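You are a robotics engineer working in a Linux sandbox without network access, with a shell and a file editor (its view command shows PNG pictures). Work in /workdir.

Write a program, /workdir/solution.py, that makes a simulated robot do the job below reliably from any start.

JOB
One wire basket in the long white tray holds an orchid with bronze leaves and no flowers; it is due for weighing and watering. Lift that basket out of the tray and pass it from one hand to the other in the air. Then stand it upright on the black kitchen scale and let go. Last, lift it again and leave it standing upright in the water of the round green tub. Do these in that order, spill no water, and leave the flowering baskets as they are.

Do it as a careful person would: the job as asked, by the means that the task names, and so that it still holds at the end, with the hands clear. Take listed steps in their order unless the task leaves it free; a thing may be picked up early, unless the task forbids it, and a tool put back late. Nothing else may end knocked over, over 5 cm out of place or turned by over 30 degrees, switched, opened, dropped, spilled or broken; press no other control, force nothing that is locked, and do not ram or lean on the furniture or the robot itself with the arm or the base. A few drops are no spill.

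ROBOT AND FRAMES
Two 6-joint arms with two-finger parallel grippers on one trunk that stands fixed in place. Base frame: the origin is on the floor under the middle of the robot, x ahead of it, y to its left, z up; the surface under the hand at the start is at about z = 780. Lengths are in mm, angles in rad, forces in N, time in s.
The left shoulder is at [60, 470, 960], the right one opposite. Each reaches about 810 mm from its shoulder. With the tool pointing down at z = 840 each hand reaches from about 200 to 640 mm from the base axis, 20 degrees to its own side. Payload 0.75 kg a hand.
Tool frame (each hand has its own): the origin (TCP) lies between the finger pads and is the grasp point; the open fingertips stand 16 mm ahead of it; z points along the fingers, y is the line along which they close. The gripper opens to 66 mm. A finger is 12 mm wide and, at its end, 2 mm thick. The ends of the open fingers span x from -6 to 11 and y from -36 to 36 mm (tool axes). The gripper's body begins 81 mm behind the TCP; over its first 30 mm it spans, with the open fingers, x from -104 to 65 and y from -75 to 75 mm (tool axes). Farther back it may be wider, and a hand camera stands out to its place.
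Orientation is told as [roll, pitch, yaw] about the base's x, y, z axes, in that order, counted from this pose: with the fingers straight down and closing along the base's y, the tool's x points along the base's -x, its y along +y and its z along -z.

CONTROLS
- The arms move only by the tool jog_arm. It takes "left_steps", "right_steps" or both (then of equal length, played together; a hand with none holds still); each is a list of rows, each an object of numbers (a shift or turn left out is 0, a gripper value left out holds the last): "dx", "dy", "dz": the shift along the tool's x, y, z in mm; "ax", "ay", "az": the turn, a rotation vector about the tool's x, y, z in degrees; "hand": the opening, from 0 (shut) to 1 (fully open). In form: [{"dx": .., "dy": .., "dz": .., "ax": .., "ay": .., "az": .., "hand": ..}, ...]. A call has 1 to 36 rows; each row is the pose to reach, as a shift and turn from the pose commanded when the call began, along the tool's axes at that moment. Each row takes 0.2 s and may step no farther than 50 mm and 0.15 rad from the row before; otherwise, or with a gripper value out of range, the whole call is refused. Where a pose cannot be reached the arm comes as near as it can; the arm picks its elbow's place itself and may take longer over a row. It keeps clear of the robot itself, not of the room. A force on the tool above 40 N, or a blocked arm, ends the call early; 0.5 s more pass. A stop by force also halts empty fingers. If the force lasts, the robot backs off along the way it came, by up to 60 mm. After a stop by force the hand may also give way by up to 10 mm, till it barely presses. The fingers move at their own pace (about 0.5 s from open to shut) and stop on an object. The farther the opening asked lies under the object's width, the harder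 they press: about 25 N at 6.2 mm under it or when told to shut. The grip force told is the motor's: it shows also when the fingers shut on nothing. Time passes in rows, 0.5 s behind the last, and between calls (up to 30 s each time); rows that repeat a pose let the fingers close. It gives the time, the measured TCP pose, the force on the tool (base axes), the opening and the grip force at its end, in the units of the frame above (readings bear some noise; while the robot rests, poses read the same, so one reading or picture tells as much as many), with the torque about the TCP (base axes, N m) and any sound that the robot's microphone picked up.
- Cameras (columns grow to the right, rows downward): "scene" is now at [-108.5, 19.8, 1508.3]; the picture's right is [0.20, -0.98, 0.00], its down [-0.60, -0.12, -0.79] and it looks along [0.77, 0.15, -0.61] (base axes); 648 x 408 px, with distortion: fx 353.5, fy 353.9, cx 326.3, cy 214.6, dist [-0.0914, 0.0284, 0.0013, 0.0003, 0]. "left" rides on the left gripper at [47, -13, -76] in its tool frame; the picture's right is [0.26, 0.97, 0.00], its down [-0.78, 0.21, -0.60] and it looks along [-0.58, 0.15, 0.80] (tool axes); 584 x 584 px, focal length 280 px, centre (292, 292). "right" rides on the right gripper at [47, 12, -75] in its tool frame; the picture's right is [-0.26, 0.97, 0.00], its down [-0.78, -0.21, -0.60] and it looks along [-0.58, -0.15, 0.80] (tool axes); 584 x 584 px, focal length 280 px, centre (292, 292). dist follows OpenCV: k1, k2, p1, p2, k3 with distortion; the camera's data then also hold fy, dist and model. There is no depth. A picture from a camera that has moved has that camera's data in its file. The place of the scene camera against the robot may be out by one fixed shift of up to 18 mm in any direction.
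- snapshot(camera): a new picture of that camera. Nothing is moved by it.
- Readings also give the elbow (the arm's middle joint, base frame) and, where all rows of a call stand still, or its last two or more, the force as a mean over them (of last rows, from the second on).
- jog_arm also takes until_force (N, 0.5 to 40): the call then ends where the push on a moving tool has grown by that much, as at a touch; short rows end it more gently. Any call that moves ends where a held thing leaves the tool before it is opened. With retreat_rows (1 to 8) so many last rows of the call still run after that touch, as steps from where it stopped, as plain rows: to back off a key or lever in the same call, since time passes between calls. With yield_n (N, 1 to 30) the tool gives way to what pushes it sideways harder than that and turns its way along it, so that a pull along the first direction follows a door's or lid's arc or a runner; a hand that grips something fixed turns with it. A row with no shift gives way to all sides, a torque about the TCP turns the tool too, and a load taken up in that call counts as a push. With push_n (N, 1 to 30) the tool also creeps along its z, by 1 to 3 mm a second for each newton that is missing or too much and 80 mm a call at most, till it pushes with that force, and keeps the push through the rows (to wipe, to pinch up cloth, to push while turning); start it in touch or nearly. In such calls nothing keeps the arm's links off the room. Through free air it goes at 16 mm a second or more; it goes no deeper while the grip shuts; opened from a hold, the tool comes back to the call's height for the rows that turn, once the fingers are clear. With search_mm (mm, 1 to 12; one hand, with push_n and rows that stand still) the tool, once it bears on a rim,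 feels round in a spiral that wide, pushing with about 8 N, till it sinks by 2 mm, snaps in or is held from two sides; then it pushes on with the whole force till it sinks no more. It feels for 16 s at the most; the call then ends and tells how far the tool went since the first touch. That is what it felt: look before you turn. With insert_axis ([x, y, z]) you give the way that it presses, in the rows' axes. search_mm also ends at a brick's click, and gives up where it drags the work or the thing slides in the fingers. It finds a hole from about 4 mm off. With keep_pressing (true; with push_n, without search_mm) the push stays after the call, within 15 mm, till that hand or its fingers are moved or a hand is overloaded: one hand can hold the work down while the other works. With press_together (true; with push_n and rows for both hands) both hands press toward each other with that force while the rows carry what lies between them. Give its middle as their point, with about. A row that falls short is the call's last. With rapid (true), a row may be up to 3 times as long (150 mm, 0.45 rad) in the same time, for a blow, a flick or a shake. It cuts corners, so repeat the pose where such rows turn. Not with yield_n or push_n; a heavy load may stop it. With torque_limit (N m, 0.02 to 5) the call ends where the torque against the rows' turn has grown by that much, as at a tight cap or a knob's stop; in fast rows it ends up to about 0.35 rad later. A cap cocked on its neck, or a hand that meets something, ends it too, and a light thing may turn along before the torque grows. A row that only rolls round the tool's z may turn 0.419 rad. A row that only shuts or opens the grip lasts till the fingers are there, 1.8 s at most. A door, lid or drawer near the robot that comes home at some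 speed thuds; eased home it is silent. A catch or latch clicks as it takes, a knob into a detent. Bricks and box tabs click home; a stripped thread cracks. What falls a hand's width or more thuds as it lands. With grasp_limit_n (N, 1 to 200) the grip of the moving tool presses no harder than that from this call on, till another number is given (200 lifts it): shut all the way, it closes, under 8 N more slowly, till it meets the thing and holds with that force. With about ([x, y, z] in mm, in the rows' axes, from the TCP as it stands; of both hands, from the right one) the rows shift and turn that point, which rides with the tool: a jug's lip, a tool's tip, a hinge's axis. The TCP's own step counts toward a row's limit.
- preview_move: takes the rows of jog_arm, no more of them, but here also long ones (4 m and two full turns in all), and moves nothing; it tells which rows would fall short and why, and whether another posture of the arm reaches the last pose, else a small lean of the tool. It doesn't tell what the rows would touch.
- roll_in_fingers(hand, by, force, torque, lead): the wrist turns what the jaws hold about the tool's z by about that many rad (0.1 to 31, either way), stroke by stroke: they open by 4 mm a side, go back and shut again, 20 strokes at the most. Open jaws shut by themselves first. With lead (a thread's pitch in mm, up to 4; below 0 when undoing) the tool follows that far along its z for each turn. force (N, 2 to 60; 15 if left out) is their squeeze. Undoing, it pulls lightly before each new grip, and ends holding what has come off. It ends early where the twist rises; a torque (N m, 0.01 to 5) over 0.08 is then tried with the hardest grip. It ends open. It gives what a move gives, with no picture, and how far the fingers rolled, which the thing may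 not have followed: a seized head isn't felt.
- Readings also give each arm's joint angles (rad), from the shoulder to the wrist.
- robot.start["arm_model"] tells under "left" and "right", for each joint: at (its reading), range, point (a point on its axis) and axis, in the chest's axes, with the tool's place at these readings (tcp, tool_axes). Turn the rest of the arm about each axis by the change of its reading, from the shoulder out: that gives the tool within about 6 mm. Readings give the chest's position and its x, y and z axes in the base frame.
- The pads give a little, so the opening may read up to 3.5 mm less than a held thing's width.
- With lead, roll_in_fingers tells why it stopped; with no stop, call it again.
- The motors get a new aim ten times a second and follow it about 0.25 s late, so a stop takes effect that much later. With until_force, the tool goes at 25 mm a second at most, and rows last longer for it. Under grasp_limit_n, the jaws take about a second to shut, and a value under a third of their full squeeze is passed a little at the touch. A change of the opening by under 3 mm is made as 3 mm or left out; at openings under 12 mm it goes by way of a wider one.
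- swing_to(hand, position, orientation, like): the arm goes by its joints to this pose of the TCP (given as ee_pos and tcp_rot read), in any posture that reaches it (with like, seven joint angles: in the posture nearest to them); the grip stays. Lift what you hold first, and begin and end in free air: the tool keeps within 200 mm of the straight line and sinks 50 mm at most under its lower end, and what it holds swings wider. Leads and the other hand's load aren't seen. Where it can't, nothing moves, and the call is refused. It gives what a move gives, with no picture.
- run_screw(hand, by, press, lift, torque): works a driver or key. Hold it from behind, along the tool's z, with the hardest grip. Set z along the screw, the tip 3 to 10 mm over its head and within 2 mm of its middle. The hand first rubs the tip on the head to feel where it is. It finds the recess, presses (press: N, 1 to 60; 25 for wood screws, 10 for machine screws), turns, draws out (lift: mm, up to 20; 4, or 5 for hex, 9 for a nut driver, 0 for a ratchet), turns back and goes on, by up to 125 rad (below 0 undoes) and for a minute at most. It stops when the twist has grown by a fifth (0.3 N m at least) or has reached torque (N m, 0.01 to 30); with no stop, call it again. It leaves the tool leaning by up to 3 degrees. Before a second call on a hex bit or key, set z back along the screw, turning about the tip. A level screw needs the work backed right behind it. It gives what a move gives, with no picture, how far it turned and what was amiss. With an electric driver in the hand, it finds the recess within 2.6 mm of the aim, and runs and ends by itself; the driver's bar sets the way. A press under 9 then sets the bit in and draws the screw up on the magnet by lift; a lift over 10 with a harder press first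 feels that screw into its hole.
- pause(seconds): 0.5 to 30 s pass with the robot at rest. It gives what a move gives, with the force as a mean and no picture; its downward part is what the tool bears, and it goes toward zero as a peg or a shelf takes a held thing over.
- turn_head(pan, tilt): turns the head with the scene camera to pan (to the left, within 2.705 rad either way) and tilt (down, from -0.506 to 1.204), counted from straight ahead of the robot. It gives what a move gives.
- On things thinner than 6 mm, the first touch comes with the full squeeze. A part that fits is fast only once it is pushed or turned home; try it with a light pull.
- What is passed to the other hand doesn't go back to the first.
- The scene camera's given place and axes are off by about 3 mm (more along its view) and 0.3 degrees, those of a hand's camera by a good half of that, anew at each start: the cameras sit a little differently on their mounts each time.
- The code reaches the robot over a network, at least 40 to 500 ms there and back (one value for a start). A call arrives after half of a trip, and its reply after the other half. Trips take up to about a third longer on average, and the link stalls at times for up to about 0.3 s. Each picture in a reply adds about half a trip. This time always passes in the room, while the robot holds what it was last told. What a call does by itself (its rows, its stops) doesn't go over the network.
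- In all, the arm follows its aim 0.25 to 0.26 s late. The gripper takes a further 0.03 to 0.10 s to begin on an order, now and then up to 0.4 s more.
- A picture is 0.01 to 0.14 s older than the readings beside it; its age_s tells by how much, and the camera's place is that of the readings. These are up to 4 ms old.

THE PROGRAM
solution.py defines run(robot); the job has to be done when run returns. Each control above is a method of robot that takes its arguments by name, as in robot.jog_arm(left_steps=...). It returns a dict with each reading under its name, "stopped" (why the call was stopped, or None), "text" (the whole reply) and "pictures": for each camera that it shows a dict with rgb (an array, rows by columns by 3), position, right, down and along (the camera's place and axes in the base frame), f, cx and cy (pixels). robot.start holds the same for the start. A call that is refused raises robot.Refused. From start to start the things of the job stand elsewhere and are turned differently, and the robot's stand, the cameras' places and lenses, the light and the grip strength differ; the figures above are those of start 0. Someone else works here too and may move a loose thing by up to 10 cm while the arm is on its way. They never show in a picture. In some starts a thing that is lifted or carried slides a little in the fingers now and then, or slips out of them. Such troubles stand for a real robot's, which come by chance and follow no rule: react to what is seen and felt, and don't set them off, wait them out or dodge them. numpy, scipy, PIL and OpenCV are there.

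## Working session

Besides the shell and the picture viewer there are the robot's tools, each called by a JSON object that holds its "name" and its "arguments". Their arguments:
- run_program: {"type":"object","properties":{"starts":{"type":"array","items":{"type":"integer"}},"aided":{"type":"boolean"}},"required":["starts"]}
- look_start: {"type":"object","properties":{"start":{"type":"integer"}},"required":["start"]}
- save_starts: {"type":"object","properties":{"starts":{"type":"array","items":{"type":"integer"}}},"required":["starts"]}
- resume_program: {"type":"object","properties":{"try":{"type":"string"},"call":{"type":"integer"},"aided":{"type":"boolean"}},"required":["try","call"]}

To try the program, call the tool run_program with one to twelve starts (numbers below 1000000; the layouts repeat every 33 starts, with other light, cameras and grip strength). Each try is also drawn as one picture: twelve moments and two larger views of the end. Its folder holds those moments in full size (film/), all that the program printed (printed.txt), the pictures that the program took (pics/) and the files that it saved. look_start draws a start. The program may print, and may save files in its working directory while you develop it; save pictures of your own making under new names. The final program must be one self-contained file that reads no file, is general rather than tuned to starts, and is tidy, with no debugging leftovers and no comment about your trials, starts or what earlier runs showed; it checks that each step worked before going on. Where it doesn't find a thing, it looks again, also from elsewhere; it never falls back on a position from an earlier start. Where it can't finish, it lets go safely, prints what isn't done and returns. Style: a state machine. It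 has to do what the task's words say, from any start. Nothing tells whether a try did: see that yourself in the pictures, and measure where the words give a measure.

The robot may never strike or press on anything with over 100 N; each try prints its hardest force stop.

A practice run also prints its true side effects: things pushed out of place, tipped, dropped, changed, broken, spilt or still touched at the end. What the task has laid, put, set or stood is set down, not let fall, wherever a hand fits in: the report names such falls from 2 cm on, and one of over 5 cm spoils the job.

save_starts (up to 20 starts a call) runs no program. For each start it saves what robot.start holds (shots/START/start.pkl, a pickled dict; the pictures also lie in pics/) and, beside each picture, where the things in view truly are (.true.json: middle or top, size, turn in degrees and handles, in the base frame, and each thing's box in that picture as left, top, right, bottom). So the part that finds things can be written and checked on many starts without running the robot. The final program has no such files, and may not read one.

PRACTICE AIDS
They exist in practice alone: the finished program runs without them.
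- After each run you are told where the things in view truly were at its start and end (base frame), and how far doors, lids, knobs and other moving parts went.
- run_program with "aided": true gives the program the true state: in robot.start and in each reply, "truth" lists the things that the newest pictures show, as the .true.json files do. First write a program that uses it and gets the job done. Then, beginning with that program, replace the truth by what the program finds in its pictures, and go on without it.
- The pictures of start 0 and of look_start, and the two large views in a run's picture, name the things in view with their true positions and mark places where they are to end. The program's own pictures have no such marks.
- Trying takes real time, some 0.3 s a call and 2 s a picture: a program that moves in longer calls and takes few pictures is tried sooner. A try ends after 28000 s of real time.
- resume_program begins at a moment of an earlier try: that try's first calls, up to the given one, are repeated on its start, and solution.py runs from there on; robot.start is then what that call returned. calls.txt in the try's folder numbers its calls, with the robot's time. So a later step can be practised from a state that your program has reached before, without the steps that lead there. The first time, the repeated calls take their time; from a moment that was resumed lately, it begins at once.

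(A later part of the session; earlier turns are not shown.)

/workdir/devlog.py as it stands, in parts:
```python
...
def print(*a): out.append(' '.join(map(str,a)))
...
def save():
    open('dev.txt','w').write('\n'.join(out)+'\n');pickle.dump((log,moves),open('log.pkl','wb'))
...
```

```bash
cd /workdir && sed -n 560,1102p solution.py
```

```text
        return (self.eye + (P - self.eye) * (self.eye[2] - z) / (self.eye[2] - P[..., 2:]))[..., :2]

    def pan(self, region):
        """The middle of the scale's pan: a black oblong on the white table, with the display at its near end."""
        dark = ramp(self.plan((TABLE_Z + PAN_Z) / 2).mean(axis=0), 0.55, 0.35)
        fits = []
        for angle in np.radians(np.arange(-45, 46, 5)):
            ahead = np.array([np.cos(angle), np.sin(angle)])
            beyond = np.maximum(np.abs(PATCH @ ahead) - 115, np.abs(PATCH @ [-ahead[1], ahead[0]]) - 86)
            fits.append(peak(region * outlined(dark, beyond)) + (ahead,))
        score, middle, ahead = max(fits, key=lambda fit: fit[0])
        return np.r_[middle + 13 * ahead, PAN_Z] if score > 0.42 else None

    def tub(self, region):
        """The middle of the tub's floor: the outline of a mint green, tapering wall, which dark things may hide."""
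        r, g, b = self.plan(RIM_Z)
        mint = ramp((g - r) / (g + 0.01), 0.04, 0.1) * ramp(b / (g + 0.01), 0.7, 0.8)
        mint *= ramp(g - b, -0.02, 0.01) * ramp(g, 0.15, 0.25)
        hidden = (1 - mint) * ramp(g, 0.5, 0.4)
        share, middle = peak(region * mean_over(mint, RADIUS < 100))
        near = around(middle, 100)
        for _ in range(2):
            foot = self.carried(np.r_[middle, TABLE_Z], RIM_Z) - middle
            rings = [np.linalg.norm(PATCH - s * foot, axis=-1) - 100 + 30 * s for s in np.linspace(0, 1, 9)]
            score, middle = peak(near * outlined(mint + 0.5 * hidden, np.min(rings, axis=0)))
        return np.r_[middle, FLOOR_Z] if score > 0.35 and share > 0.25 else None

    def basket(self, feet, yaws, leans=(0,)):
        """The foot of a basket near one of these feet, by the place, turn and lean at which its wires fit best."""
        grey = np.log(self.pic['rgb'].min(axis=2).astype(np.float32) + 20)
        shifts = np.pad(PATCH[56:-56, 56:-56], ((0, 0), (0, 0), (0, 1)))
        best, found = 0.085, None
        for foot, roll, pitch, yaw in product(feet, leans, leans, yaws):
            R = turn([roll, pitch, 0]) @ turn(yaw * UP)
            P = foot + FRAME @ R.T
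            across = unit(self.pixels(P + FRAME_TANGENTS @ R.T) - self.pixels(P))[:, ::-1] * np.float32([-1.8, 1.8])
            u = self.pixels(P + shifts.reshape(-1, 1, 3))
            sides = [cv2.remap(grey, u + side * across, None, cv2.INTER_LINEAR) for side in (-1, 0, 1)]
            share = WireView.evidence(*sides, 0.12).mean(axis=1).reshape(shifts.shape[:2])
            votes = cv2.GaussianBlur(share, (0, 0), 0.7) - cv2.GaussianBlur(share, (0, 0), 6)
            _, score, _, (column, row) = cv2.minMaxLoc(votes)
            if score > best:
                best, found = score, foot + shifts[row, column]
        return found

    def baskets(self):
        """Feet of the baskets on a white ground, strongest first: brown patches with white all round them."""
        r, g, b = self.plan(FLOOR_Z + 30)
        ground = cv2.morphologyEx(cv2.blur(g, (5, 5)), cv2.MORPH_CLOSE, (RADIUS[45:-45, 45:-45] < 85).astype(np.uint8))
        brown = ramp(g / (ground + 0.01), 0.65, 0.35) * ramp(ground, 0.45, 0.6) * ramp((r - b) / (r + 0.1), -0.02, 0.1)
        brown *= ramp(r - g, -0.02, 0.01)
        score = mean_over(brown, RADIUS < 45)
        feet = []
        while score.max() > 0.26:
            middle = peak(score)[1]
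            rise = self.carried(np.r_[middle, FLOOR_Z + 60], FLOOR_Z + 30) - middle
            beyond = np.min([np.linalg.norm(PATCH - s * rise, axis=-1) - 40 for s in np.linspace(-1, 1, 7)], axis=0)
            front = (beyond > 0) & (beyond < 20) & (PATCH @ rise < 0)
            foot = peak(around(middle, 80) * (mean_over(brown, beyond < 0) - mean_over(brown, front)))[1]
            feet.append(np.r_[foot, FLOOR_Z])
            for point in [middle, foot, foot + rise, foot + 2 * rise]:
                score[around(point, 90)] = 0
        return feet

    def flowerless(self, foot):
        """Whether the space round a basket is all in view and shows no pink or red flowers."""
        r, g, b = np.moveaxis(self.rgb, -1, 0)
        petals = np.argwhere((r - g > 0.2) & (r > 1.45 * g) & (b > 0.93 * g))[:, ::-1]
        size = np.linalg.norm(foot - self.eye) / self.pic['f']
        stem = self.pixels(foot + np.outer(np.arange(40, 260, 10), UP))
        apart = np.linalg.norm(stem[:, None] - petals, axis=-1).min(axis=0) * size
        border = np.minimum(stem, r.shape[::-1] - stem).min() * size
        return border > 100 and (apart < 115).sum() * size ** 2 < 120


# The neck hold: the fingers close loosely on the wires under the collar, so that the loops cannot pass.
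# The foot then comes down a little off its expected place, by NECK_SWAY in the tool's axes.
NECK, NECK_DIP, NECK_GAP = np.array([-14.0, 0.0, -12.0]), np.radians(-10), 18.5
NECK_SWAY = np.array([0.0, -6.0, -11.0])
# The longest leaf would lie on the tub's rim unless the foot stands this far off the middle, in the hanger's axes.
LEAF_ROOM = np.array([-8.0, 8.0, 0.0])
# The ring hold: the fingers pinch the top ring this far above the collar.
RING_HEIGHT, RING_DIP = 32.0, np.radians(15)
# The right hand takes the ring from no smaller heading, so that its wrist stays bent.
TAKING_HEADING = np.radians(80)
OPEN, REACH, ANY_TURN = 66.0, 860.0, 1.5
TABLE_GAZE, TRAY_GAZE = (-0.1, 0.85), (0.45, 0.62)
STEPS = ('lift the basket out of the tray', 'pass it to the other hand', 'stand it on the scale', 'stand it in the tub')
LIFTED, PASSED, WEIGHED, SOAKING = 1, 2, 3, 4


class Link:
    """Calls the robot and keeps its newest readings."""

    def __init__(self, robot):
        self.robot, self.now = robot, dict(robot.start)

    def call(self, control, **arguments):
        try:
            self.now.update(getattr(self.robot, control)(**arguments))
        except self.robot.Refused as refusal:
            raise Trouble(f'{control} was refused: {refusal}')

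    def picture(self, camera):
        self.call('snapshot', camera=camera)
        return self.now['pictures'][camera]


class Job:
    """The state machine: each state does one step, checks it and returns the next state."""

    def __init__(self, robot):
        self.bot = Link(robot)
        self.left, self.right = Arm(self.bot, 'left'), Arm(self.bot, 'right')
        self.hand = self.left
        self.done = 0
        self.way_out = []         # the poses that the left hand has yet to pass once it has handed over
        self.gaze = self.pan = self.tub = None
        self.shift = np.zeros(3)  # from places in the scene picture to places as the right hand reads them
        self.knot = None          # the hanger as last seen, in the base frame
        self.hold = None          # the hanger in the axes of the hand that holds it
        self.vacant = []          # places where the hand's camera sought the basket in vain
        self.plumb = None         # the basket's axis as the hand's camera saw it on the flat scale
        self.ring_height, self.lean_limit = RING_HEIGHT, np.radians(4.5)

    def run(self):
        state, visits = self.prepare, Counter()
        while state:
            visits[state] += 1
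            if visits[state] > (25 if state == self.recover else 8):
                state = self.give_up
            try:
                state = state()
            except Trouble as trouble:
                print(f'{state.__name__}: {trouble}')
                state = self.recover

    # ---- Seeing

    def search(self, name, find, gaze):
        """Looks with the scene camera, and to the sides if need be, until find has found the thing."""
        for pan, tilt in np.add(gaze, [(0, 0), (0.2, -0.08), (-0.2, 0.08), (0.5, -0.15), (-0.5, -0.15)]).tolist():
            if self.gaze != (pan, tilt):
                self.bot.call('turn_head', pan=pan, tilt=tilt)
                self.gaze = pan, tilt
            view = TableView(self.bot.picture('scene'))
            found = find(view)
            if found is not None:
                return found
        raise Trouble(f'the {name} is not to be seen')

    def region(self, last):
        """Where a thing is sought: as far round its last place as it may be moved, else wherever the hands reach."""
        if last is None:
            return around(self.left.shoulder, REACH + 150) & around(self.right.shoulder, REACH)
        return around(last, 170)

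    def find_pan(self):
        self.pan = self.search('scale', lambda view: view.pan(self.region(self.pan)), TABLE_GAZE)
        return self.pan

    def find_tub(self):
        self.tub = self.search('tub', lambda view: view.tub(self.region(self.tub)), TABLE_GAZE)
        return self.tub

    def standing_basket(self, view):
        """The foot of the flowerless basket. Once lifted, it can only have come down near its way."""
        feet = [foot for foot in view.baskets() if view.flowerless(foot) and self.hand.radius(foot) < REACH]
        if self.done:
            feet = [self.grounded(foot) for foot in feet if np.linalg.norm(foot - self.foot()) < 200]
            fit = view.basket(feet + [self.foot(), self.pan, self.tub], np.arange(0, 2 * np.pi, 0.2))
            if fit is not None:
                feet.insert(0, self.grounded(fit))
        return min(feet, key=lambda foot: sum(np.linalg.norm(foot - other) < 40 for other in self.vacant), default=None)

    def grounded(self, foot):
        """Where a foot comes to stand from this place."""
        return np.r_[foot[:2], PAN_Z if np.abs(foot - self.pan)[:2].max() < 90 else FLOOR_Z]

    def track(self, arm, reach, twist=0.2, lean=0.1):
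        """Finds the hanger anew with a hand's camera. A faint fit counts only near where it was expected, and a far
        one not at all: it may be another basket's. Which way the ring stands is voted on until it is sure."""
        old, gripped = self.knot, arm.gap() < OPEN / 1.5
        view = WireView(self.bot.picture(arm.side), arm.pose(), arm.gap())
        voting = old.lead < 10 and not gripped
        sight = view.find(old.place, old.axes, reach, ANY_TURN if voting else twist, lean)
        lead = old.lead + voting * sight.lead
        if voting and abs(sight.axes[:, 0] @ old.axes[:, 0]) < 0.7:
            lead = abs(old.lead - sight.lead)
            if old.lead > sight.lead:
                sight = view.find(sight.place, old.axes, 8, 0.3, lean)
        if gripped:  # little of the hanger shows then, so its distance is better taken from the grip
            ray, ahead = sight.place - view.place, arm.pose()[1][:, 2]
            sight = sight._replace(place=view.place + ray * ((old.place - view.place) @ ahead) / (ray @ ahead))
        moved = np.linalg.norm(sight.place - old.place)
        seen = moved < reach + 25 and sight.share > (np.interp(moved, [6, 30], [0.27, 0.5]) if moved < reach else 0.55)
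        if seen:
            self.knot = sight._replace(lead=lead)
        return seen

    def expect(self, foot):
        """Assumes an upright basket of unknown turn on this foot."""
        self.knot = Sight(foot - FOOT[2] * UP, np.eye(3), 0.0, 0.0)

    def yaw(self):
        return bearing(self.knot.axes[:, 0])

    def foot(self):
        return self.knot.place + turn(self.yaw() * UP) @ FOOT

    def axis(self):
        """The basket's axis, in level axes that head the way the hand does."""
        return turn(-bearing(self.hand.pose()[1][:, 2]) * UP) @ self.knot.axes[:, 2]

    def spread(self):
        """The angle from the left hand's heading to the right hand's at which the ring can be pinched."""
        R = self.left.pose()[1]
        ring = wrap(bearing(R @ self.hold[1][:, 0]) + RING_TURN - bearing(R[:, 2]), np.pi)
        return np.pi + np.clip(ring, np.radians(-47), np.radians(25))

    def before_ring(self, heading, back):
        """The right hand's pose that lies so far short of the ring hold."""
        p = self.knot.place + self.ring_height * self.knot.axes[:, 2] + (4 - back) * level(heading)[:, 2]
        return p, level(heading, RING_DIP)

    def calibrate(self, z):
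        """Learns from the basket, with its foot at height z, how the scene camera's places lie to the hand's."""
        view, spread = TableView(self.bot.picture('scene')), np.linspace(-1, 1, 5)
        twists, leans = (0.3 * spread, 0.1 * spread) if self.hold else (0.2 * spread, [0])
        foot = view.basket([np.r_[(self.foot() - self.shift)[:2], z]], self.yaw() + twists, leans)
        if foot is not None:
            self.shift = np.clip(self.foot() - foot, -50, 50)

    def in_axes(self, arm):
        """The hanger's place and axes as seen from a hand."""
        p, R = arm.pose()
        return R.T @ (self.knot.place - p), R.T @ self.knot.axes

    def place_in(self, arm, hold):
        p, R = arm.pose()
        self.knot = self.knot._replace(place=p + R @ hold[0], axes=R @ hold[1])

    def follow_hand(self):
        """Moves the expected hanger along with the hand that holds it."""
        self.place_in(self.hand, self.hold)

    def holds(self, arm, hold):
        """Whether a hand still has the hanger: its fingers feel it, or its camera sees it hang loosely in them."""
        self.place_in(arm, hold)
        if arm.feels() or arm.pinching():
            return arm.feels()
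        return self.track(arm, 25, 0.4, 0.15) and np.linalg.norm(self.in_axes(arm)[0] - hold[0]) < 25

    def holding(self):
        return self.holds(self.hand, self.hold)

    # ---- Moving

    def carry(self, p, R):
        """Carries the basket along a straight line in growing hops, and feels for it after each."""
        for hop in range(60, 600, 60):
            p0, R0 = self.hand.pose()
            share = min(1.0, hop / max(np.linalg.norm(p - p0), 1))
            self.hand.move(p0 + share * (p - p0), turn(share * rotvec(R @ R0.T)) @ R0, step=20)
            if not self.holding():
                raise Trouble('the basket slipped out')
            if share == 1:
                return

    def hover(self, place, find, aside=(0, 0, 0)):
        """Brings the held basket over a thing's last place and looks whether that is still there."""
        for _ in range(4):
            self.follow_hand()
            (p, R), foot = self.hand.pose(), self.foot()
            foot = foot + R @ NECK_SWAY * (not self.hand.pinching()) - turn(self.yaw() * UP) @ aside
            goal = np.r_[(place + self.shift)[:2], foot[2]]
            radial = bearing(goal - self.hand.shoulder)
            swing = turn((radial + np.clip(bearing(R[:, 2]) - radial, -0.35, 0.35) - bearing(R[:, 2])) * UP)
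            self.carry(goal + swing @ (p - foot), swing @ R)
            self.hand.move(goal + swing @ (p - foot), swing @ R, within=4)
            last = place
            try:
                place = find()
            except Trouble:
                self.hand.back_off(130)
                place = find()
                continue
            if np.linalg.norm(place - last) < 10:
                return
        raise Trouble('the place for the basket keeps changing')

    def set_down(self, z):
        """Lowers the held basket onto a surface at height z, lets go and checks that it stands upright."""
        self.follow_hand()
        touched = self.hand.lower(self.foot()[2] - z + 50)
        self.follow_hand()
        if not touched or self.foot()[2] > z + 35:
            raise Trouble('the basket met something too early' if touched else 'the basket did not touch down')
        self.let_go()
        self.knot = self.knot._replace(axes=turn(self.yaw() * UP))
        if not self.track(self.hand, 50, 0.5) or self.knot.axes[2, 2] < np.cos(0.18) or abs(self.foot()[2] - z) > 35:
            raise Trouble('the basket does not stand upright')

    def let_go(self):
        """Opens the fingers and draws back. A hanger that leans on a finger would come along, so it gets room first."""
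        self.follow_hand()
        self.hand.grip(1)
        self.hold = None
        for _ in range(3):
            aside = self.in_axes(self.hand)[0][1] if self.track(self.hand, 35, 0.4, 0.15) else 0
            if abs(aside) < 18:
                break
            p, R = self.hand.pose()
            self.hand.move(p + 0.7 * aside * R[:, 1], R, step=15)
        self.hand.back_off(110)

    # ---- States

    def prepare(self):
        """Takes the right hand out of the view and finds the scale and the tub."""
        self.right.park()
        self.find_pan()
        self.find_tub()
        return self.locate

    def locate(self):
        """Finds the basket with the scene camera. If it is hidden, the hand's camera will try its last place."""
        self.hand.park()
        in_tray = self.knot is None or self.foot()[1] > self.pan[1] + 120
        try:
            self.expect(self.search('basket', self.standing_basket, TRAY_GAZE if in_tray else TABLE_GAZE))
        except Trouble:
            if self.knot is None:
                raise
        return self.approach

    def approach(self):
        """Brings the hand's camera in front of the hanger and finds it there."""
        heading = bearing(self.knot.place - self.hand.shoulder)
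        self.hand.ready(heading)
        back = np.clip(self.hand.radius(self.knot.place) - 420, 120, 170)
        for aside, enough in ((0, 0.7), (0.25, 0.55)):
            R = level(heading + aside, NECK_DIP)
            self.hand.move(self.knot.place - R @ NECK - back * level(heading + aside)[:, 2], R)
            if self.track(self.hand, 70) and self.knot.share > enough:
                return self.grasp
        self.vacant.append(self.foot())
        return self.locate

    def grasp(self):
        """Moves the fingers round the neck, looking on the way, and closes them on two of its flat sides."""
        radial = bearing(self.knot.place - self.hand.shoulder)
        limit = np.interp(self.hand.radius(self.knot.place), [760, 790], [0.35, 0])
        heading = radial + np.clip(wrap(self.yaw() + np.pi / 4 - radial, np.pi / 2), -limit, limit)
        R = level(heading, NECK_DIP)
        for back in (100, 45, 0, 0, 0):
            self.hand.move(self.knot.place - R @ NECK - back * level(heading)[:, 2], R, within=None if back else 2)
            if not self.track(self.hand, 35):
                raise Trouble('the hanger is no longer where it was')
            p, axes = self.hand.pose()
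            miss = np.linalg.norm(axes.T @ (self.knot.place - p) - NECK)
            if miss < 4:
                break
        if miss > 9:
            raise Trouble('the fingers do not get round the neck')
        self.hand.grip(NECK_GAP / OPEN)
        askew = wrap(self.yaw() + np.pi / 4 - heading, np.pi / 2)  # the fingers turn most of this out
        self.knot = self.knot._replace(axes=turn(-0.6 * askew * UP) @ self.knot.axes)
        self.hold = self.in_axes(self.hand)
        if self.hand.gap() > NECK_GAP + 12 or not self.holding():
            self.let_go()
            raise Trouble('the fingers missed the neck')
        return self.lift

    def lift(self):
        """Raises the basket clear of the tray's or the tub's rim."""
        self.follow_hand()
        by_the_tub = self.done == WEIGHED or np.linalg.norm((self.foot() - self.tub)[:2]) < 170
        rise = (RIM_Z + 35 if by_the_tub else FLOOR_Z + 95) - self.foot()[2]
        self.hand.rise(max(rise, 0))
        if not self.holding():
            raise Trouble('the basket did not come up')
        self.done = max(self.done, LIFTED)
        return {LIFTED: self.fold, PASSED: self.weigh, WEIGHED: self.soak}[self.done]

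    def fold(self):
        """Brings the load in from far out: first round the wrist, clear of the tub, then by folding the arm."""
        with suppress(Trouble):
            self.find_pan()
            self.find_tub()
        for _ in range(12):
            (p, R), elbow = self.left.pose(), self.left.joints()[ELBOW]
            wrist = p - HAND_LENGTH * R[:, 2] - self.left.shoulder
            clear = (self.tub[1] + HAND_LENGTH + 195 - self.left.shoulder[1]) / np.linalg.norm(wrist[:2])
            waist = max(np.arcsin(np.clip(clear, -1, 1)) - bearing(wrist), 0)
            yaw = bearing(wrist) + waist - 1.5 - bearing(R[:, 2])
            if elbow > (BENT if yaw < -0.3 else 1.02):
                return self.present
            if yaw < -0.3:
                self.left.flex(waist=waist * self.left.axes[WAIST][2], yaw=yaw)
            else:
                self.left.draw_in()
            if not self.holding():
                raise Trouble('the basket slipped out')
        raise Trouble('the arm does not fold')

    def present(self):
        """Holds the basket in the air over the scale, with its top ring turned edge-on to the right hand."""
        self.follow_hand()
        if self.track(self.left, 15, 0.2, 0.15):
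            self.hold = self.in_axes(self.left)[0], self.hold[1]
        R = level(max(self.spread() / 2 - 0.08, TAKING_HEADING) - self.spread(), NECK_DIP)
        meeting = self.pan + np.clip([400, 0, PAN_Z] - self.pan, [-70, -15, 0], [0, 15, 0])
        p = meeting + (55 - FOOT[2]) * UP - R @ self.hold[0]
        self.carry(np.r_[p[:2], np.clip(self.left.pose()[0][2], p[2], p[2] + 30)], R)
        self.carry(p, R)
        return self.take

    def take(self):
        """Pinches the top ring with the right hand."""
        heading = bearing(self.left.pose()[1][:, 2]) + self.spread()
        self.follow_hand()
        self.knot = self.knot._replace(lead=min(self.knot.lead, 5))  # opens the vote on the ring to the right camera
        for aside in (0, -0.3):
            self.right.move(*self.before_ring(heading + aside, 140))
            if self.track(self.right, 80, 0.3, 0.15):
                break
        else:
            raise Trouble('the right hand does not see the hanger')
        for back, reach in ((75, 25), (35, 15), (0, 10), (0, 10)):
            axes = self.in_axes(self.left)[1]
            if abs(axes[:, 0] @ self.hold[1][:, 0]) < 0.7:
                self.hold = self.hold[0], axes
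                raise Trouble('the ring stands crosswise to the right hand')
            self.right.move(*self.before_ring(heading, back), within=None if back else 2)
            if not self.track(self.right, reach, 0.3, 0.15) and back > 35:
                raise Trouble('the right hand loses sight of the hanger')
        self.right.grip(0)
        if self.right.gap() > 5:
            self.ring_height += 3
            raise Trouble('the right hand caught the loops')
        return self.hand_over

    def hand_over(self):
        """Opens the left hand once the right one feels the ring. From then on the basket is the right hand's."""
        R = self.right.pose()[1]
        yaw = self.yaw() + wrap(bearing(R[:, 2]) - self.yaw() - RING_TURN, np.pi)
        pinch = self.in_axes(self.right)[0] * [1, 0, 1], R.T @ turn(yaw * UP)
        if not self.right.feels():
            self.ring_height -= 3
            raise Trouble('the right hand missed the ring')
        self.hold = None
        with suppress(Trouble):
            self.left.grip(1)
        if not self.holds(self.right, pinch):
            raise Trouble('the ring slipped out as the left hand opened')
        self.hand, self.hold, self.done = self.right, pinch, PASSED
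        self.way_out = [self.left.behind(110), (self.left.shoulder + [340, -110, 160], level(np.radians(-40)))]
        return self.withdraw

    def withdraw(self):
        """Takes the left hand out of the way."""
        if self.left.gap() < OPEN - 3:
            self.left.grip(1)
        while self.way_out:
            self.left.move(*self.way_out[0], step=25)
            del self.way_out[0]
        return self.weigh

    def weigh(self):
        """Stands the basket on the scale and leaves it alone for a moment."""
        if not self.holding():
            raise Trouble('the basket slipped out')
        self.calibrate(self.foot()[2])
        self.hover(self.pan, self.find_pan)
        self.set_down(PAN_Z)
        self.plumb = self.axis()
        self.bot.call('pause', seconds=2)
        self.find_pan()
        self.calibrate(PAN_Z)
        if np.abs(self.foot() - self.shift - self.pan)[:2].max() > 38:
            raise Trouble('the basket is not on the middle of the scale')
        self.done = WEIGHED
        return self.grasp

    def soak(self):
        """Stands the basket in the tub."""
        self.hover(self.tub, self.find_tub, LEAF_ROOM)
        self.set_down(FLOOR_Z)
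        return self.finish

    def finish(self):
        """Takes the hand clear and checks that the basket stands flat in the tub."""
        lean = np.linalg.norm(self.axis() - self.plumb)
        self.right.back_off(30)
        p, R = self.right.pose()
        self.right.move(p + 130 * UP, level(bearing(R[:, 2])))
        self.find_tub()
        self.calibrate(FLOOR_Z)
        if np.linalg.norm((self.foot() - self.shift - self.tub)[:2]) > 55:
            raise Trouble('the basket is not in the tub')
        if lean > self.lean_limit:
            self.lean_limit += np.radians(1)  # a lean that keeps coming back is the camera's own
            raise Trouble('the basket leans in the tub')
        self.done = SOAKING
        print('The basket has been passed, weighed and stands in the tub.')

    def recover(self):
        """Goes on with the basket if it is still held; else draws back and looks for it below."""
        if self.tub is None:
            return self.prepare
        if self.knot is None:
            return self.locate
        if self.hand is self.left and np.linalg.norm(self.right.pose()[0] - self.left.pose()[0]) < 260:
            self.right.grip(1)
            self.right.back_off(110)
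            self.right.park()
        if self.way_out:
            return self.withdraw
        if self.hold:
            if self.holding():
                return self.lift
            self.follow_hand()
        self.hand.grip(1)
        self.hold = None
        self.hand.back_off(max(0, 150 - np.linalg.norm((self.knot.place - self.hand.pose()[0])[:2])))
        self.expect(self.grounded(self.foot()))
        return self.locate

    def give_up(self):
        """Sets a held basket down, frees the hands and tells what is left."""
        try:
            if self.hold:
                self.follow_hand()
                self.hand.lower(self.foot()[2] - TABLE_Z + 20)
                self.let_go()
        except Trouble as trouble:
            print(f'letting go: {trouble}')
        print('Not done: ' + '; '.join(STEPS[self.done:]) + '.')


def run(robot):
    Job(robot).run()
```

{"name": "run_program", "arguments": {"starts": [20,21,22,23,24,25], "aided": false}}

```text
start 20: the program ran to its end; ended at 207 s after 120 calls; force stops 1, the hardest at 40 N; side effects: none; picture: runs/033_start20/film.png
truly, at the start (base frame, mm): bronze wing basket middle [777.0, 342.0, 914.0], turned 118.0 degrees; kitchen scale pan top [478.0, 20.0, 798.0], turned -90.0 degrees; soak tub top [580.0, -200.0, 784.0], turned -90.0 degrees; kitchen scale tare button middle [374.0, -35.0, 799.0], slid to -0.0 (shut 0.0, open 2.0); kitchen scale middle [460.0, 20.0, 789.0], turned -90.0 degrees; soaking tub middle [580.0, -200.0, 831.0], turned -90.0 degrees
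truly, at the end (base frame, mm): bronze wing basket middle [578.0, -195.0, 913.0], turned 35.0 degrees; kitchen scale pan top [478.0, 20.0, 798.0], turned -90.0 degrees; bronze wing label middle [585.0, -189.0, 927.0], turned to -2.1 degrees (shut -35.0, open 50.0); soaking tub middle [580.0, -200.0, 831.0], turned -90.0 degrees; long orchid leaf middle [757.0, -294.0, 927.0], turned to -0.0 degrees (shut -60.0, open 70.0); bronze wing orchid middle [577.0, -196.0, 852.0], turned 36.0 degrees; long orchid leaf middle [789.0, -261.0, 938.0], turned to 0.0 degrees (shut -60.0, open 70.0); long orchid leaf middle [808.0, -280.0, 945.0], turned to 0.0 degrees (shut -60.0, open 70.0); long orchid leaf middle [847.0, -189.0, 1049.0], turned to -0.0 degrees (shut -60.0, open 70.0); long orchid leaf middle [826.0, -289.0, 943.0], turned to 0.1 degrees (shut -60.0, open 70.0); long orchid leaf middle [825.0, -246.0, 938.0], turned to 0.0 degrees (shut -60.0, open 70.0); spiral notebook middle [480.0, -496.0, 787.0], turned -90.0 degrees; long orchid leaf middle [879.0, -200.0, 1000.0], turned to 0.0 degrees (shut -60.0, open 70.0); long orchid leaf middle [883.0, -179.0, 1003.0], turned to 0.0 degrees (shut -60.0, open 70.0); kitchen scale tare button middle [374.0, -35.0, 799.0], slid to -0.0 (shut 0.0, open 2.0); long orchid leaf middle [916.0, -237.0, 1083.0], turned to -0.0 degrees (shut -60.0, open 70.0)
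truly, parts that move: kitchen scale tare button slides from 0 (shut) to 2 (open) mm: -0 at the start, -0 to -0 on the way, -0 at the end; long orchid leaf turns from -60 (shut) to 70 (open) degrees: -0 at the start, -0 to -0 on the way, -0 at the end; long orchid leaf turns from -60 (shut) to 70 (open) degrees: 0 at the start, 0 to 0 on the way, 0 at the end; long orchid leaf turns from -60 (shut) to 70 (open) degrees: 0 at the start, 0 to 0 on the way, 0 at the end; plant mister trigger turns from 0 (shut) to 20 (open) degrees: -0 at the start, -0 to -0 on the way, -0 at the end; long orchid leaf turns from -60 (shut) to 70 (open) degrees: 0.1 at the start, 0.1 to 0.1 on the way, 0.1 at the end; long orchid leaf turns from -60 (shut) to 70 (open) degrees: -0 at the start, -0 to -0 on the way, -0 at the end; long orchid leaf turns from -60 (shut) to 70 (open) degrees: 0 at the start, 0 to 0 on the way, 0 at the end
The basket has been passed, weighed and stands in the tub.

start 21: the program ran to its end; ended at 206 s after 123 calls; force stops 1, the hardest at 40 N; side effects: none; picture: runs/033_start21/film.png
truly, at the start (base frame, mm): bronze wing basket middle [780.0, 346.0, 914.0], turned 61.0 degrees; kitchen scale pan top [428.0, 70.0, 798.0], turned -90.0 degrees; soak tub top [530.0, -150.0, 784.0], turned -90.0 degrees; kitchen scale tare button middle [324.0, 15.0, 799.0], slid to -0.0 (shut 0.0, open 2.0); kitchen scale middle [410.0, 70.0, 789.0], turned -90.0 degrees; soaking tub middle [530.0, -150.0, 831.0], turned -90.0 degrees
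truly, at the end (base frame, mm): bronze wing basket middle [509.0, -152.0, 913.0], turned 42.0 degrees; kitchen scale pan top [428.0, 70.0, 798.0], turned -90.0 degrees; soak tub top [530.0, -150.0, 784.0], turned -90.0 degrees; bronze wing label middle [515.0, -144.0, 927.0], turned to -1.7 degrees (shut -35.0, open 50.0); bronze wing orchid middle [513.0, -150.0, 848.0], turned 42.0 degrees; long orchid leaf middle [707.0, -244.0, 927.0], turned to -0.0 degrees (shut -60.0, open 70.0); soaking tub middle [530.0, -150.0, 831.0], turned -90.0 degrees; long orchid leaf middle [739.0, -211.0, 938.0], turned to 0.0 degrees (shut -60.0, open 70.0); long orchid leaf middle [758.0, -230.0, 945.0], turned to 0.0 degrees (shut -60.0, open 70.0); long orchid leaf middle [797.0, -139.0, 1049.0], turned to -0.0 degrees (shut -60.0, open 70.0); long orchid leaf middle [776.0, -239.0, 943.0], turned to 0.1 degrees (shut -60.0, open 70.0); long orchid leaf middle [775.0, -196.0, 938.0], turned to 0.0 degrees (shut -60.0, open 70.0); spiral notebook middle [430.0, -446.0, 787.0], turned -90.0 degrees; long orchid leaf middle [829.0, -150.0, 1000.0], turned to 0.0 degrees (shut -60.0, open 70.0); long orchid leaf middle [833.0, -129.0, 1003.0], turned to 0.0 degrees (shut -60.0, open 70.0); kitchen scale tare button middle [324.0, 15.0, 799.0], slid to -0.0 (shut 0.0, open 2.0)
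truly, parts that move: kitchen scale tare button slides from 0 (shut) to 2 (open) mm: -0 at the start, -0 to -0 on the way, -0 at the end; long orchid leaf turns from -60 (shut) to 70 (open) degrees: -0 at the start, -0 to -0 on the way, -0 at the end; plant mister trigger turns from 0 (shut) to 20 (open) degrees: -0 at the start, -0 to -0 on the way, -0 at the end; long orchid leaf turns from -60 (shut) to 70 (open) degrees: 0 at the start, 0 to 0 on the way, 0 at the end; long orchid leaf turns from -60 (shut) to 70 (open) degrees: 0 at the start, 0 to 0 on the way, 0 at the end; long orchid leaf turns from -60 (shut) to 70 (open) degrees: 0.1 at the start, 0.1 to 0.1 on the way, 0.1 at the end; long orchid leaf turns from -60 (shut) to 70 (open) degrees: 0 at the start, 0 to 0 on the way, 0 at the end; long orchid leaf turns from -60 (shut) to 70 (open) degrees: -0 at the start, -0 to -0 on the way, -0 at the end
The basket has been passed, weighed and stands in the tub.

start 22: the program ran to its end; ended at 178 s after 112 calls; force stops 0; side effects: none; picture: runs/033_start22/film.png
truly, at the start (base frame, mm): bronze wing basket middle [698.0, 331.0, 914.0], turned -23.0 degrees; kitchen scale pan top [378.0, 20.0, 798.0], turned -90.0 degrees; soak tub top [480.0, -200.0, 784.0], turned -90.0 degrees; kitchen scale tare button middle [274.0, -35.0, 799.0], slid to -0.0 (shut 0.0, open 2.0); kitchen scale middle [360.0, 20.0, 789.0], turned -90.0 degrees; soaking tub middle [480.0, -200.0, 831.0], turned -90.0 degrees; feed meter key middle [530.0, 24.0, 797.0], slid to -0.0 (shut 0.0, open 2.0); feed meter middle [530.0, 86.0, 788.0], turned -90.0 degrees; lava stone middle [668.0, 667.0, 829.0], turned -105.0 degrees; lava stone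 middle [670.0, 640.0, 829.0], turned 85.0 degrees; rose skirt label middle [710.0, 621.0, 930.0], turned to -0.0 degrees (shut -35.0, open 50.0); lava stone middle [665.0, 614.0, 827.0], turned -79.0 degrees
truly, at the end (base frame, mm): bronze wing basket middle [483.0, -188.0, 913.0], turned -134.0 degrees; kitchen scale pan top [378.0, 20.0, 798.0], turned -90.0 degrees; bronze wing label middle [478.0, -197.0, 927.0], turned to -1.3 degrees (shut -35.0, open 50.0); long orchid leaf middle [657.0, -294.0, 927.0], turned to -0.0 degrees (shut -60.0, open 70.0); soaking tub middle [480.0, -200.0, 831.0], turned -90.0 degrees; bronze wing orchid middle [482.0, -191.0, 848.0], turned -134.0 degrees; long orchid leaf middle [689.0, -261.0, 938.0], turned to 0.0 degrees (shut -60.0, open 70.0); long orchid leaf middle [708.0, -280.0, 945.0], turned to 0.0 degrees (shut -60.0, open 70.0); long orchid leaf middle [747.0, -189.0, 1049.0], turned to -0.0 degrees (shut -60.0, open 70.0); long orchid leaf middle [726.0, -289.0, 943.0], turned to 0.1 degrees (shut -60.0, open 70.0); long orchid leaf middle [725.0, -246.0, 938.0], turned to 0.0 degrees (shut -60.0, open 70.0); spiral notebook middle [380.0, -496.0, 787.0], turned -90.0 degrees; long orchid leaf middle [779.0, -200.0, 1000.0], turned to 0.0 degrees (shut -60.0, open 70.0); long orchid leaf middle [783.0, -179.0, 1003.0], turned to 0.0 degrees (shut -60.0, open 70.0); long orchid leaf middle [816.0, -237.0, 1083.0], turned to -0.0 degrees (shut -60.0, open 70.0); kitchen scale tare button middle [274.0, -35.0, 799.0], slid to -0.0 (shut 0.0, open 2.0)
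truly, parts that move: kitchen scale tare button slides from 0 (shut) to 2 (open) mm: -0 at the start, -0 to -0 on the way, -0 at the end; feed meter key slides from 0 (shut) to 2 (open) mm: -0 at the start, -0 to -0 on the way, -0 at the end; rose skirt label turns from -35 (shut) to 50 (open) degrees: -0 at the start, -0 to -0 on the way, -0 at the end; long orchid leaf turns from -60 (shut) to 70 (open) degrees: -0 at the start, -0 to -0 on the way, -0 at the end; long orchid leaf turns from -60 (shut) to 70 (open) degrees: 0 at the start, 0 to 0 on the way, 0 at the end; long orchid leaf turns from -60 (shut) to 70 (open) degrees: 0 at the start, 0 to 0 on the way, 0 at the end; long orchid leaf turns from -60 (shut) to 70 (open) degrees: -0 at the start, -0 to -0 on the way, -0 at the end; long orchid leaf turns from -60 (shut) to 70 (open) degrees: 0.1 at the start, 0.1 to 0.1 on the way, 0.1 at the end
The basket has been passed, weighed and stands in the tub.

start 23: the program ran to its end; ended at 251 s after 126 calls; force stops 0; side effects: none; picture: runs/033_start23/film.png
truly, at the start (base frame, mm): bronze wing basket middle [780.0, 332.0, 914.0], turned 9.0 degrees; kitchen scale pan top [478.0, 70.0, 798.0], turned -90.0 degrees; soak tub top [580.0, -150.0, 784.0], turned -90.0 degrees; kitchen scale tare button middle [374.0, 15.0, 799.0], slid to -0.0 (shut 0.0, open 2.0); kitchen scale middle [460.0, 70.0, 789.0], turned -90.0 degrees; soaking tub middle [580.0, -150.0, 831.0], turned -90.0 degrees; feed meter key middle [630.0, 74.0, 797.0], slid to -0.0 (shut 0.0, open 2.0); feed meter middle [630.0, 136.0, 788.0], turned -90.0 degrees
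truly, at the end (base frame, mm): bronze wing basket middle [587.0, -149.0, 913.0], turned -142.0 degrees; kitchen scale pan top [478.0, 70.0, 798.0], turned -90.0 degrees; bronze wing label middle [580.0, -156.0, 927.0], turned to -1.6 degrees (shut -35.0, open 50.0); long orchid leaf middle [757.0, -244.0, 927.0], turned to -0.0 degrees (shut -60.0, open 70.0); soaking tub middle [580.0, -150.0, 831.0], turned -90.0 degrees; bronze wing orchid middle [585.0, -151.0, 848.0], turned -142.0 degrees; long orchid leaf middle [789.0, -211.0, 938.0], turned to 0.0 degrees (shut -60.0, open 70.0); long orchid leaf middle [808.0, -230.0, 945.0], turned to 0.0 degrees (shut -60.0, open 70.0); long orchid leaf middle [847.0, -139.0, 1049.0], turned to -0.0 degrees (shut -60.0, open 70.0); long orchid leaf middle [826.0, -239.0, 943.0], turned to 0.1 degrees (shut -60.0, open 70.0); long orchid leaf middle [825.0, -196.0, 938.0], turned to 0.0 degrees (shut -60.0, open 70.0); plant mister trigger middle [665.0, -546.0, 960.0], turned to -0.0 degrees (shut 0.0, open 20.0); long orchid leaf middle [879.0, -150.0, 1000.0], turned to 0.0 degrees (shut -60.0, open 70.0); long orchid leaf middle [883.0, -129.0, 1003.0], turned to 0.0 degrees (shut -60.0, open 70.0); spiral notebook middle [480.0, -446.0, 787.0], turned -90.0 degrees; long orchid leaf middle [916.0, -187.0, 1083.0], turned to -0.0 degrees (shut -60.0, open 70.0)
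truly, parts that move: kitchen scale tare button slides from 0 (shut) to 2 (open) mm: -0 at the start, -0 to -0 on the way, -0 at the end; feed meter key slides from 0 (shut) to 2 (open) mm: -0 at the start, -0 to -0 on the way, -0 at the end; long orchid leaf turns from -60 (shut) to 70 (open) degrees: -0 at the start, -0 to -0 on the way, -0 at the end; plant mister trigger turns from 0 (shut) to 20 (open) degrees: -0 at the start, -0 to -0 on the way, -0 at the end; long orchid leaf turns from -60 (shut) to 70 (open) degrees: 0 at the start, 0 to 0 on the way, 0 at the end; long orchid leaf turns from -60 (shut) to 70 (open) degrees: 0 at the start, 0 to 0 on the way, 0 at the end; long orchid leaf turns from -60 (shut) to 70 (open) degrees: 0.1 at the start, 0.1 to 0.1 on the way, 0.1 at the end; long orchid leaf turns from -60 (shut) to 70 (open) degrees: 0 at the start, 0 to 0 on the way, 0 at the end
The basket has been passed, weighed and stands in the tub.

start 24: the program ran to its end; ended at 216 s after 119 calls; force stops 0; side effects: none; picture: runs/033_start24/film.png
truly, at the start (base frame, mm): bronze wing basket middle [761.0, 289.0, 914.0], turned -38.0 degrees; kitchen scale pan top [378.0, 70.0, 798.0], turned -90.0 degrees; soak tub top [480.0, -150.0, 784.0], turned -90.0 degrees; soaking tub middle [480.0, -150.0, 831.0], turned -90.0 degrees; kitchen scale tare button middle [274.0, 15.0, 799.0], slid to -0.0 (shut 0.0, open 2.0); kitchen scale middle [360.0, 70.0, 789.0], turned -90.0 degrees; long orchid leaf middle [657.0, -244.0, 927.0], turned to -0.0 degrees (shut -60.0, open 70.0); long orchid leaf middle [689.0, -211.0, 938.0], turned to 0.0 degrees (shut -60.0, open 70.0); feed meter middle [530.0, 135.0, 788.0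], turned -90.0 degrees; long orchid leaf middle [708.0, -230.0, 945.0], turned to 0.0 degrees (shut -60.0, open 70.0); long orchid leaf middle [725.0, -196.0, 938.0], turned to 0.0 degrees (shut -60.0, open 70.0); long orchid leaf middle [747.0, -139.0, 1049.0], turned to -0.0 degrees (shut -60.0, open 70.0); long orchid leaf middle [726.0, -239.0, 943.0], turned to 0.1 degrees (shut -60.0, open 70.0); spiral notebook middle [380.0, -447.0, 787.0], turned -90.0 degrees; long orchid leaf middle [779.0, -150.0, 1000.0], turned to 0.0 degrees (shut -60.0, open 70.0); long orchid leaf middle [783.0, -129.0, 1003.0], turned to 0.0 degrees (shut -60.0, open 70.0)
truly, at the end (base frame, mm): bronze wing basket middle [492.0, -144.0, 913.0], turned -135.0 degrees; kitchen scale pan top [378.0, 70.0, 798.0], turned -90.0 degrees; soak tub top [480.0, -150.0, 784.0], turned -90.0 degrees; bronze wing label middle [487.0, -153.0, 927.0], turned to -1.7 degrees (shut -35.0, open 50.0); long orchid leaf middle [657.0, -244.0, 927.0], turned to -0.0 degrees (shut -60.0, open 70.0); soaking tub middle [480.0, -150.0, 831.0], turned -90.0 degrees; bronze wing orchid middle [489.0, -147.0, 848.0], turned -136.0 degrees; long orchid leaf middle [689.0, -211.0, 938.0], turned to 0.0 degrees (shut -60.0, open 70.0); long orchid leaf middle [708.0, -230.0, 945.0], turned to 0.0 degrees (shut -60.0, open 70.0); long orchid leaf middle [747.0, -139.0, 1049.0], turned to -0.0 degrees (shut -60.0, open 70.0); long orchid leaf middle [726.0, -239.0, 943.0], turned to 0.1 degrees (shut -60.0, open 70.0); long orchid leaf middle [725.0, -196.0, 938.0], turned to 0.0 degrees (shut -60.0, open 70.0); spiral notebook middle [380.0, -447.0, 787.0], turned -90.0 degrees; long orchid leaf middle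 [779.0, -150.0, 1000.0], turned to 0.0 degrees (shut -60.0, open 70.0); long orchid leaf middle [783.0, -129.0, 1003.0], turned to 0.0 degrees (shut -60.0, open 70.0); long orchid leaf middle [816.0, -187.0, 1083.0], turned to -0.0 degrees (shut -60.0, open 70.0)
truly, parts that move: kitchen scale tare button slides from 0 (shut) to 2 (open) mm: -0 at the start, -0 to -0 on the way, -0 at the end; long orchid leaf turns from -60 (shut) to 70 (open) degrees: -0 at the start, -0 to -0 on the way, -0 at the end; long orchid leaf turns from -60 (shut) to 70 (open) degrees: 0 at the start, 0 to 0 on the way, 0 at the end; long orchid leaf turns from -60 (shut) to 70 (open) degrees: 0 at the start, 0 to 0 on the way, 0 at the end; long orchid leaf turns from -60 (shut) to 70 (open) degrees: 0 at the start, 0 to 0 on the way, 0 at the end; long orchid leaf turns from -60 (shut) to 70 (open) degrees: -0 at the start, -0 to -0 on the way, -0 at the end; long orchid leaf turns from -60 (shut) to 70 (open) degrees: 0.1 at the start, 0.1 to 0.1 on the way, 0.1 at the end; long orchid leaf turns from -60 (shut) to 70 (open) degrees: 0 at the start, 0 to 0 on the way, 0 at the end
The basket has been passed, weighed and stands in the tub.

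start 25: the program ran to its end; ended at 222 s after 119 calls; force stops 0; side effects: none; picture: runs/033_start25/film.png
truly, at the start (base frame, mm): bronze wing basket middle [747.0, 371.0, 914.0], turned 32.0 degrees; kitchen scale pan top [428.0, 70.0, 798.0], turned -90.0 degrees; soak tub top [530.0, -150.0, 784.0], turned -90.0 degrees; kitchen scale tare button middle [324.0, 15.0, 799.0], slid to -0.0 (shut 0.0, open 2.0); kitchen scale middle [410.0, 70.0, 789.0], turned -90.0 degrees; soaking tub middle [530.0, -150.0, 831.0], turned -90.0 degrees
truly, at the end (base frame, mm): bronze wing basket middle [534.0, -135.0, 913.0], turned -134.0 degrees; kitchen scale pan top [428.0, 70.0, 798.0], turned -90.0 degrees; soak tub top [530.0, -150.0, 784.0], turned -90.0 degrees; bronze wing label middle [528.0, -143.0, 927.0], turned to -2.0 degrees (shut -35.0, open 50.0); long orchid leaf middle [707.0, -244.0, 927.0], turned to -0.0 degrees (shut -60.0, open 70.0); soaking tub middle [530.0, -150.0, 831.0], turned -90.0 degrees; long orchid leaf middle [739.0, -211.0, 938.0], turned to 0.0 degrees (shut -60.0, open 70.0); bronze wing orchid middle [531.0, -140.0, 848.0], turned -134.0 degrees; long orchid leaf middle [758.0, -230.0, 945.0], turned to 0.0 degrees (shut -60.0, open 70.0); long orchid leaf middle [797.0, -139.0, 1049.0], turned to -0.0 degrees (shut -60.0, open 70.0); long orchid leaf middle [776.0, -239.0, 943.0], turned to 0.1 degrees (shut -60.0, open 70.0); long orchid leaf middle [775.0, -196.0, 938.0], turned to 0.0 degrees (shut -60.0, open 70.0); long orchid leaf middle [829.0, -150.0, 1000.0], turned to 0.0 degrees (shut -60.0, open 70.0); long orchid leaf middle [833.0, -129.0, 1003.0], turned to 0.0 degrees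 (shut -60.0, open 70.0); spiral notebook middle [430.0, -447.0, 787.0], turned -90.0 degrees; long orchid leaf middle [866.0, -187.0, 1083.0], turned to -0.0 degrees (shut -60.0, open 70.0)
truly, parts that move: kitchen scale tare button slides from 0 (shut) to 2 (open) mm: -0 at the start, -0 to -0 on the way, -0 at the end; long orchid leaf turns from -60 (shut) to 70 (open) degrees: -0 at the start, -0 to -0 on the way, -0 at the end; long orchid leaf turns from -60 (shut) to 70 (open) degrees: 0 at the start, 0 to 0 on the way, 0 at the end; long orchid leaf turns from -60 (shut) to 70 (open) degrees: 0 at the start, 0 to 0 on the way, 0 at the end; long orchid leaf turns from -60 (shut) to 70 (open) degrees: 0.1 at the start, 0.1 to 0.1 on the way, 0.1 at the end; long orchid leaf turns from -60 (shut) to 70 (open) degrees: 0 at the start, 0 to 0 on the way, 0 at the end; long orchid leaf turns from -60 (shut) to 70 (open) degrees: -0 at the start, -0 to -0 on the way, -0 at the end; long orchid leaf turns from -60 (shut) to 70 (open) degrees: 0 at the start, 0 to 0 on the way, 0 at the end
The basket has been passed, weighed and stands in the tub.
```

View /workdir/runs/033_start20/film.png

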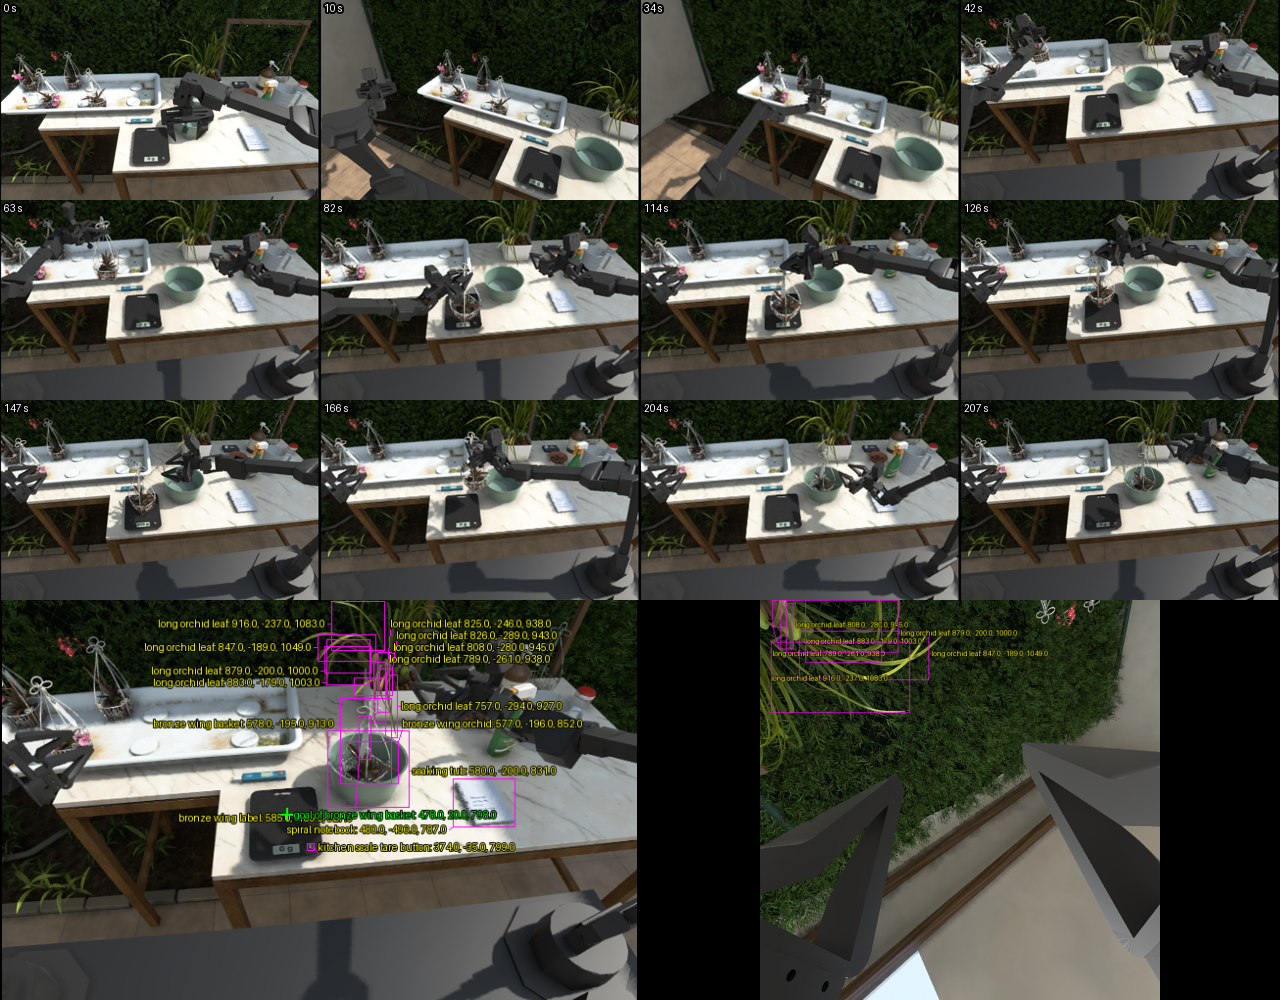

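```bash
cd /workdir && for s in 20 21 22 23 24 25; do echo == $s; cat runs/033_start$s/printed.txt; grep -n -i "stop\|left the tool\|thud\|sound" runs/033_start$s/calls.txt | cut -c1-220 | head; done; ls runs/033_start20 runs/033_start20/film; head -5 runs/033_start20/calls.txt | cut -c1-250
```

```text
== 20
The basket has been passed, weighed and stands in the tub.
== 21
The basket has been passed, weighed and stands in the tub.
== 22
The basket has been passed, weighed and stands in the tub.
== 23
The basket has been passed, weighed and stands in the tub.
== 24
The basket has been passed, weighed and stands in the tub.
== 25
The basket has been passed, weighed and stands in the tub.
runs/033_start20:
calls.txt
film
film.png
pics
printed.txt
solution.py

runs/033_start20/film:
00_0s.png
01_10s.png
02_34s.png
03_42s.png
04_63s.png
05_82s.png
06_114s.png
07_126s.png
08_147s.png
09_166s.png
10_204s.png
11_207s.png
1 3.1 s swing_to
2 4.3 s turn_head
3 4.4 s snapshot
4 4.9 s snapshot
5 8.3 s swing_to
```

```bash
cd /workdir && cat > endsheet.py <<'E'
import sys,glob,json,numpy as np
from PIL import Image,ImageDraw
run=sys.argv[1]; starts=sys.argv[2:]
tiles=[]
for s in starts:
    d=f'runs/{run}_start{s}'
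    pics=sorted(glob.glob(d+'/pics/*scene.png'))
    print(s,len(pics),[p.split('/')[-1] for p in pics[-6:]])
    row=[]
    for p in (pics[-4],pics[-1]):
        im=Image.open(p).convert('RGB').crop((170,40,450,320)).resize((420,420),Image.LANCZOS)
        ImageDraw.Draw(im).text((3,3),f'{s} {p.split("/")[-1]}',fill=(255,255,0))
        row.append(im)
    tiles+=row
W=4
sheet=Image.new('RGB',(420*W,420*((len(tiles)+W-1)//W)))
for i,t in enumerate(tiles): sheet.paste(t,(420*(i%W),420*(i//W)))
sheet.save('v/end.png')
E
python3 endsheet.py 033 20 21 22 23 24 25
```

```text
20 13 ['073_scene.png', '091_scene.png', '092_scene.png', '109_scene.png', '142_scene.png', '143_scene.png']
21 13 ['076_scene.png', '093_scene.png', '094_scene.png', '112_scene.png', '146_scene.png', '147_scene.png']
22 13 ['060_scene.png', '076_scene.png', '077_scene.png', '094_scene.png', '132_scene.png', '133_scene.png']
23 13 ['074_scene.png', '096_scene.png', '097_scene.png', '118_scene.png', '152_scene.png', '153_scene.png']
24 13 ['069_scene.png', '091_scene.png', '092_scene.png', '108_scene.png', '142_scene.png', '143_scene.png']
25 13 ['068_scene.png', '089_scene.png', '090_scene.png', '109_scene.png', '143_scene.png', '144_scene.png']
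```

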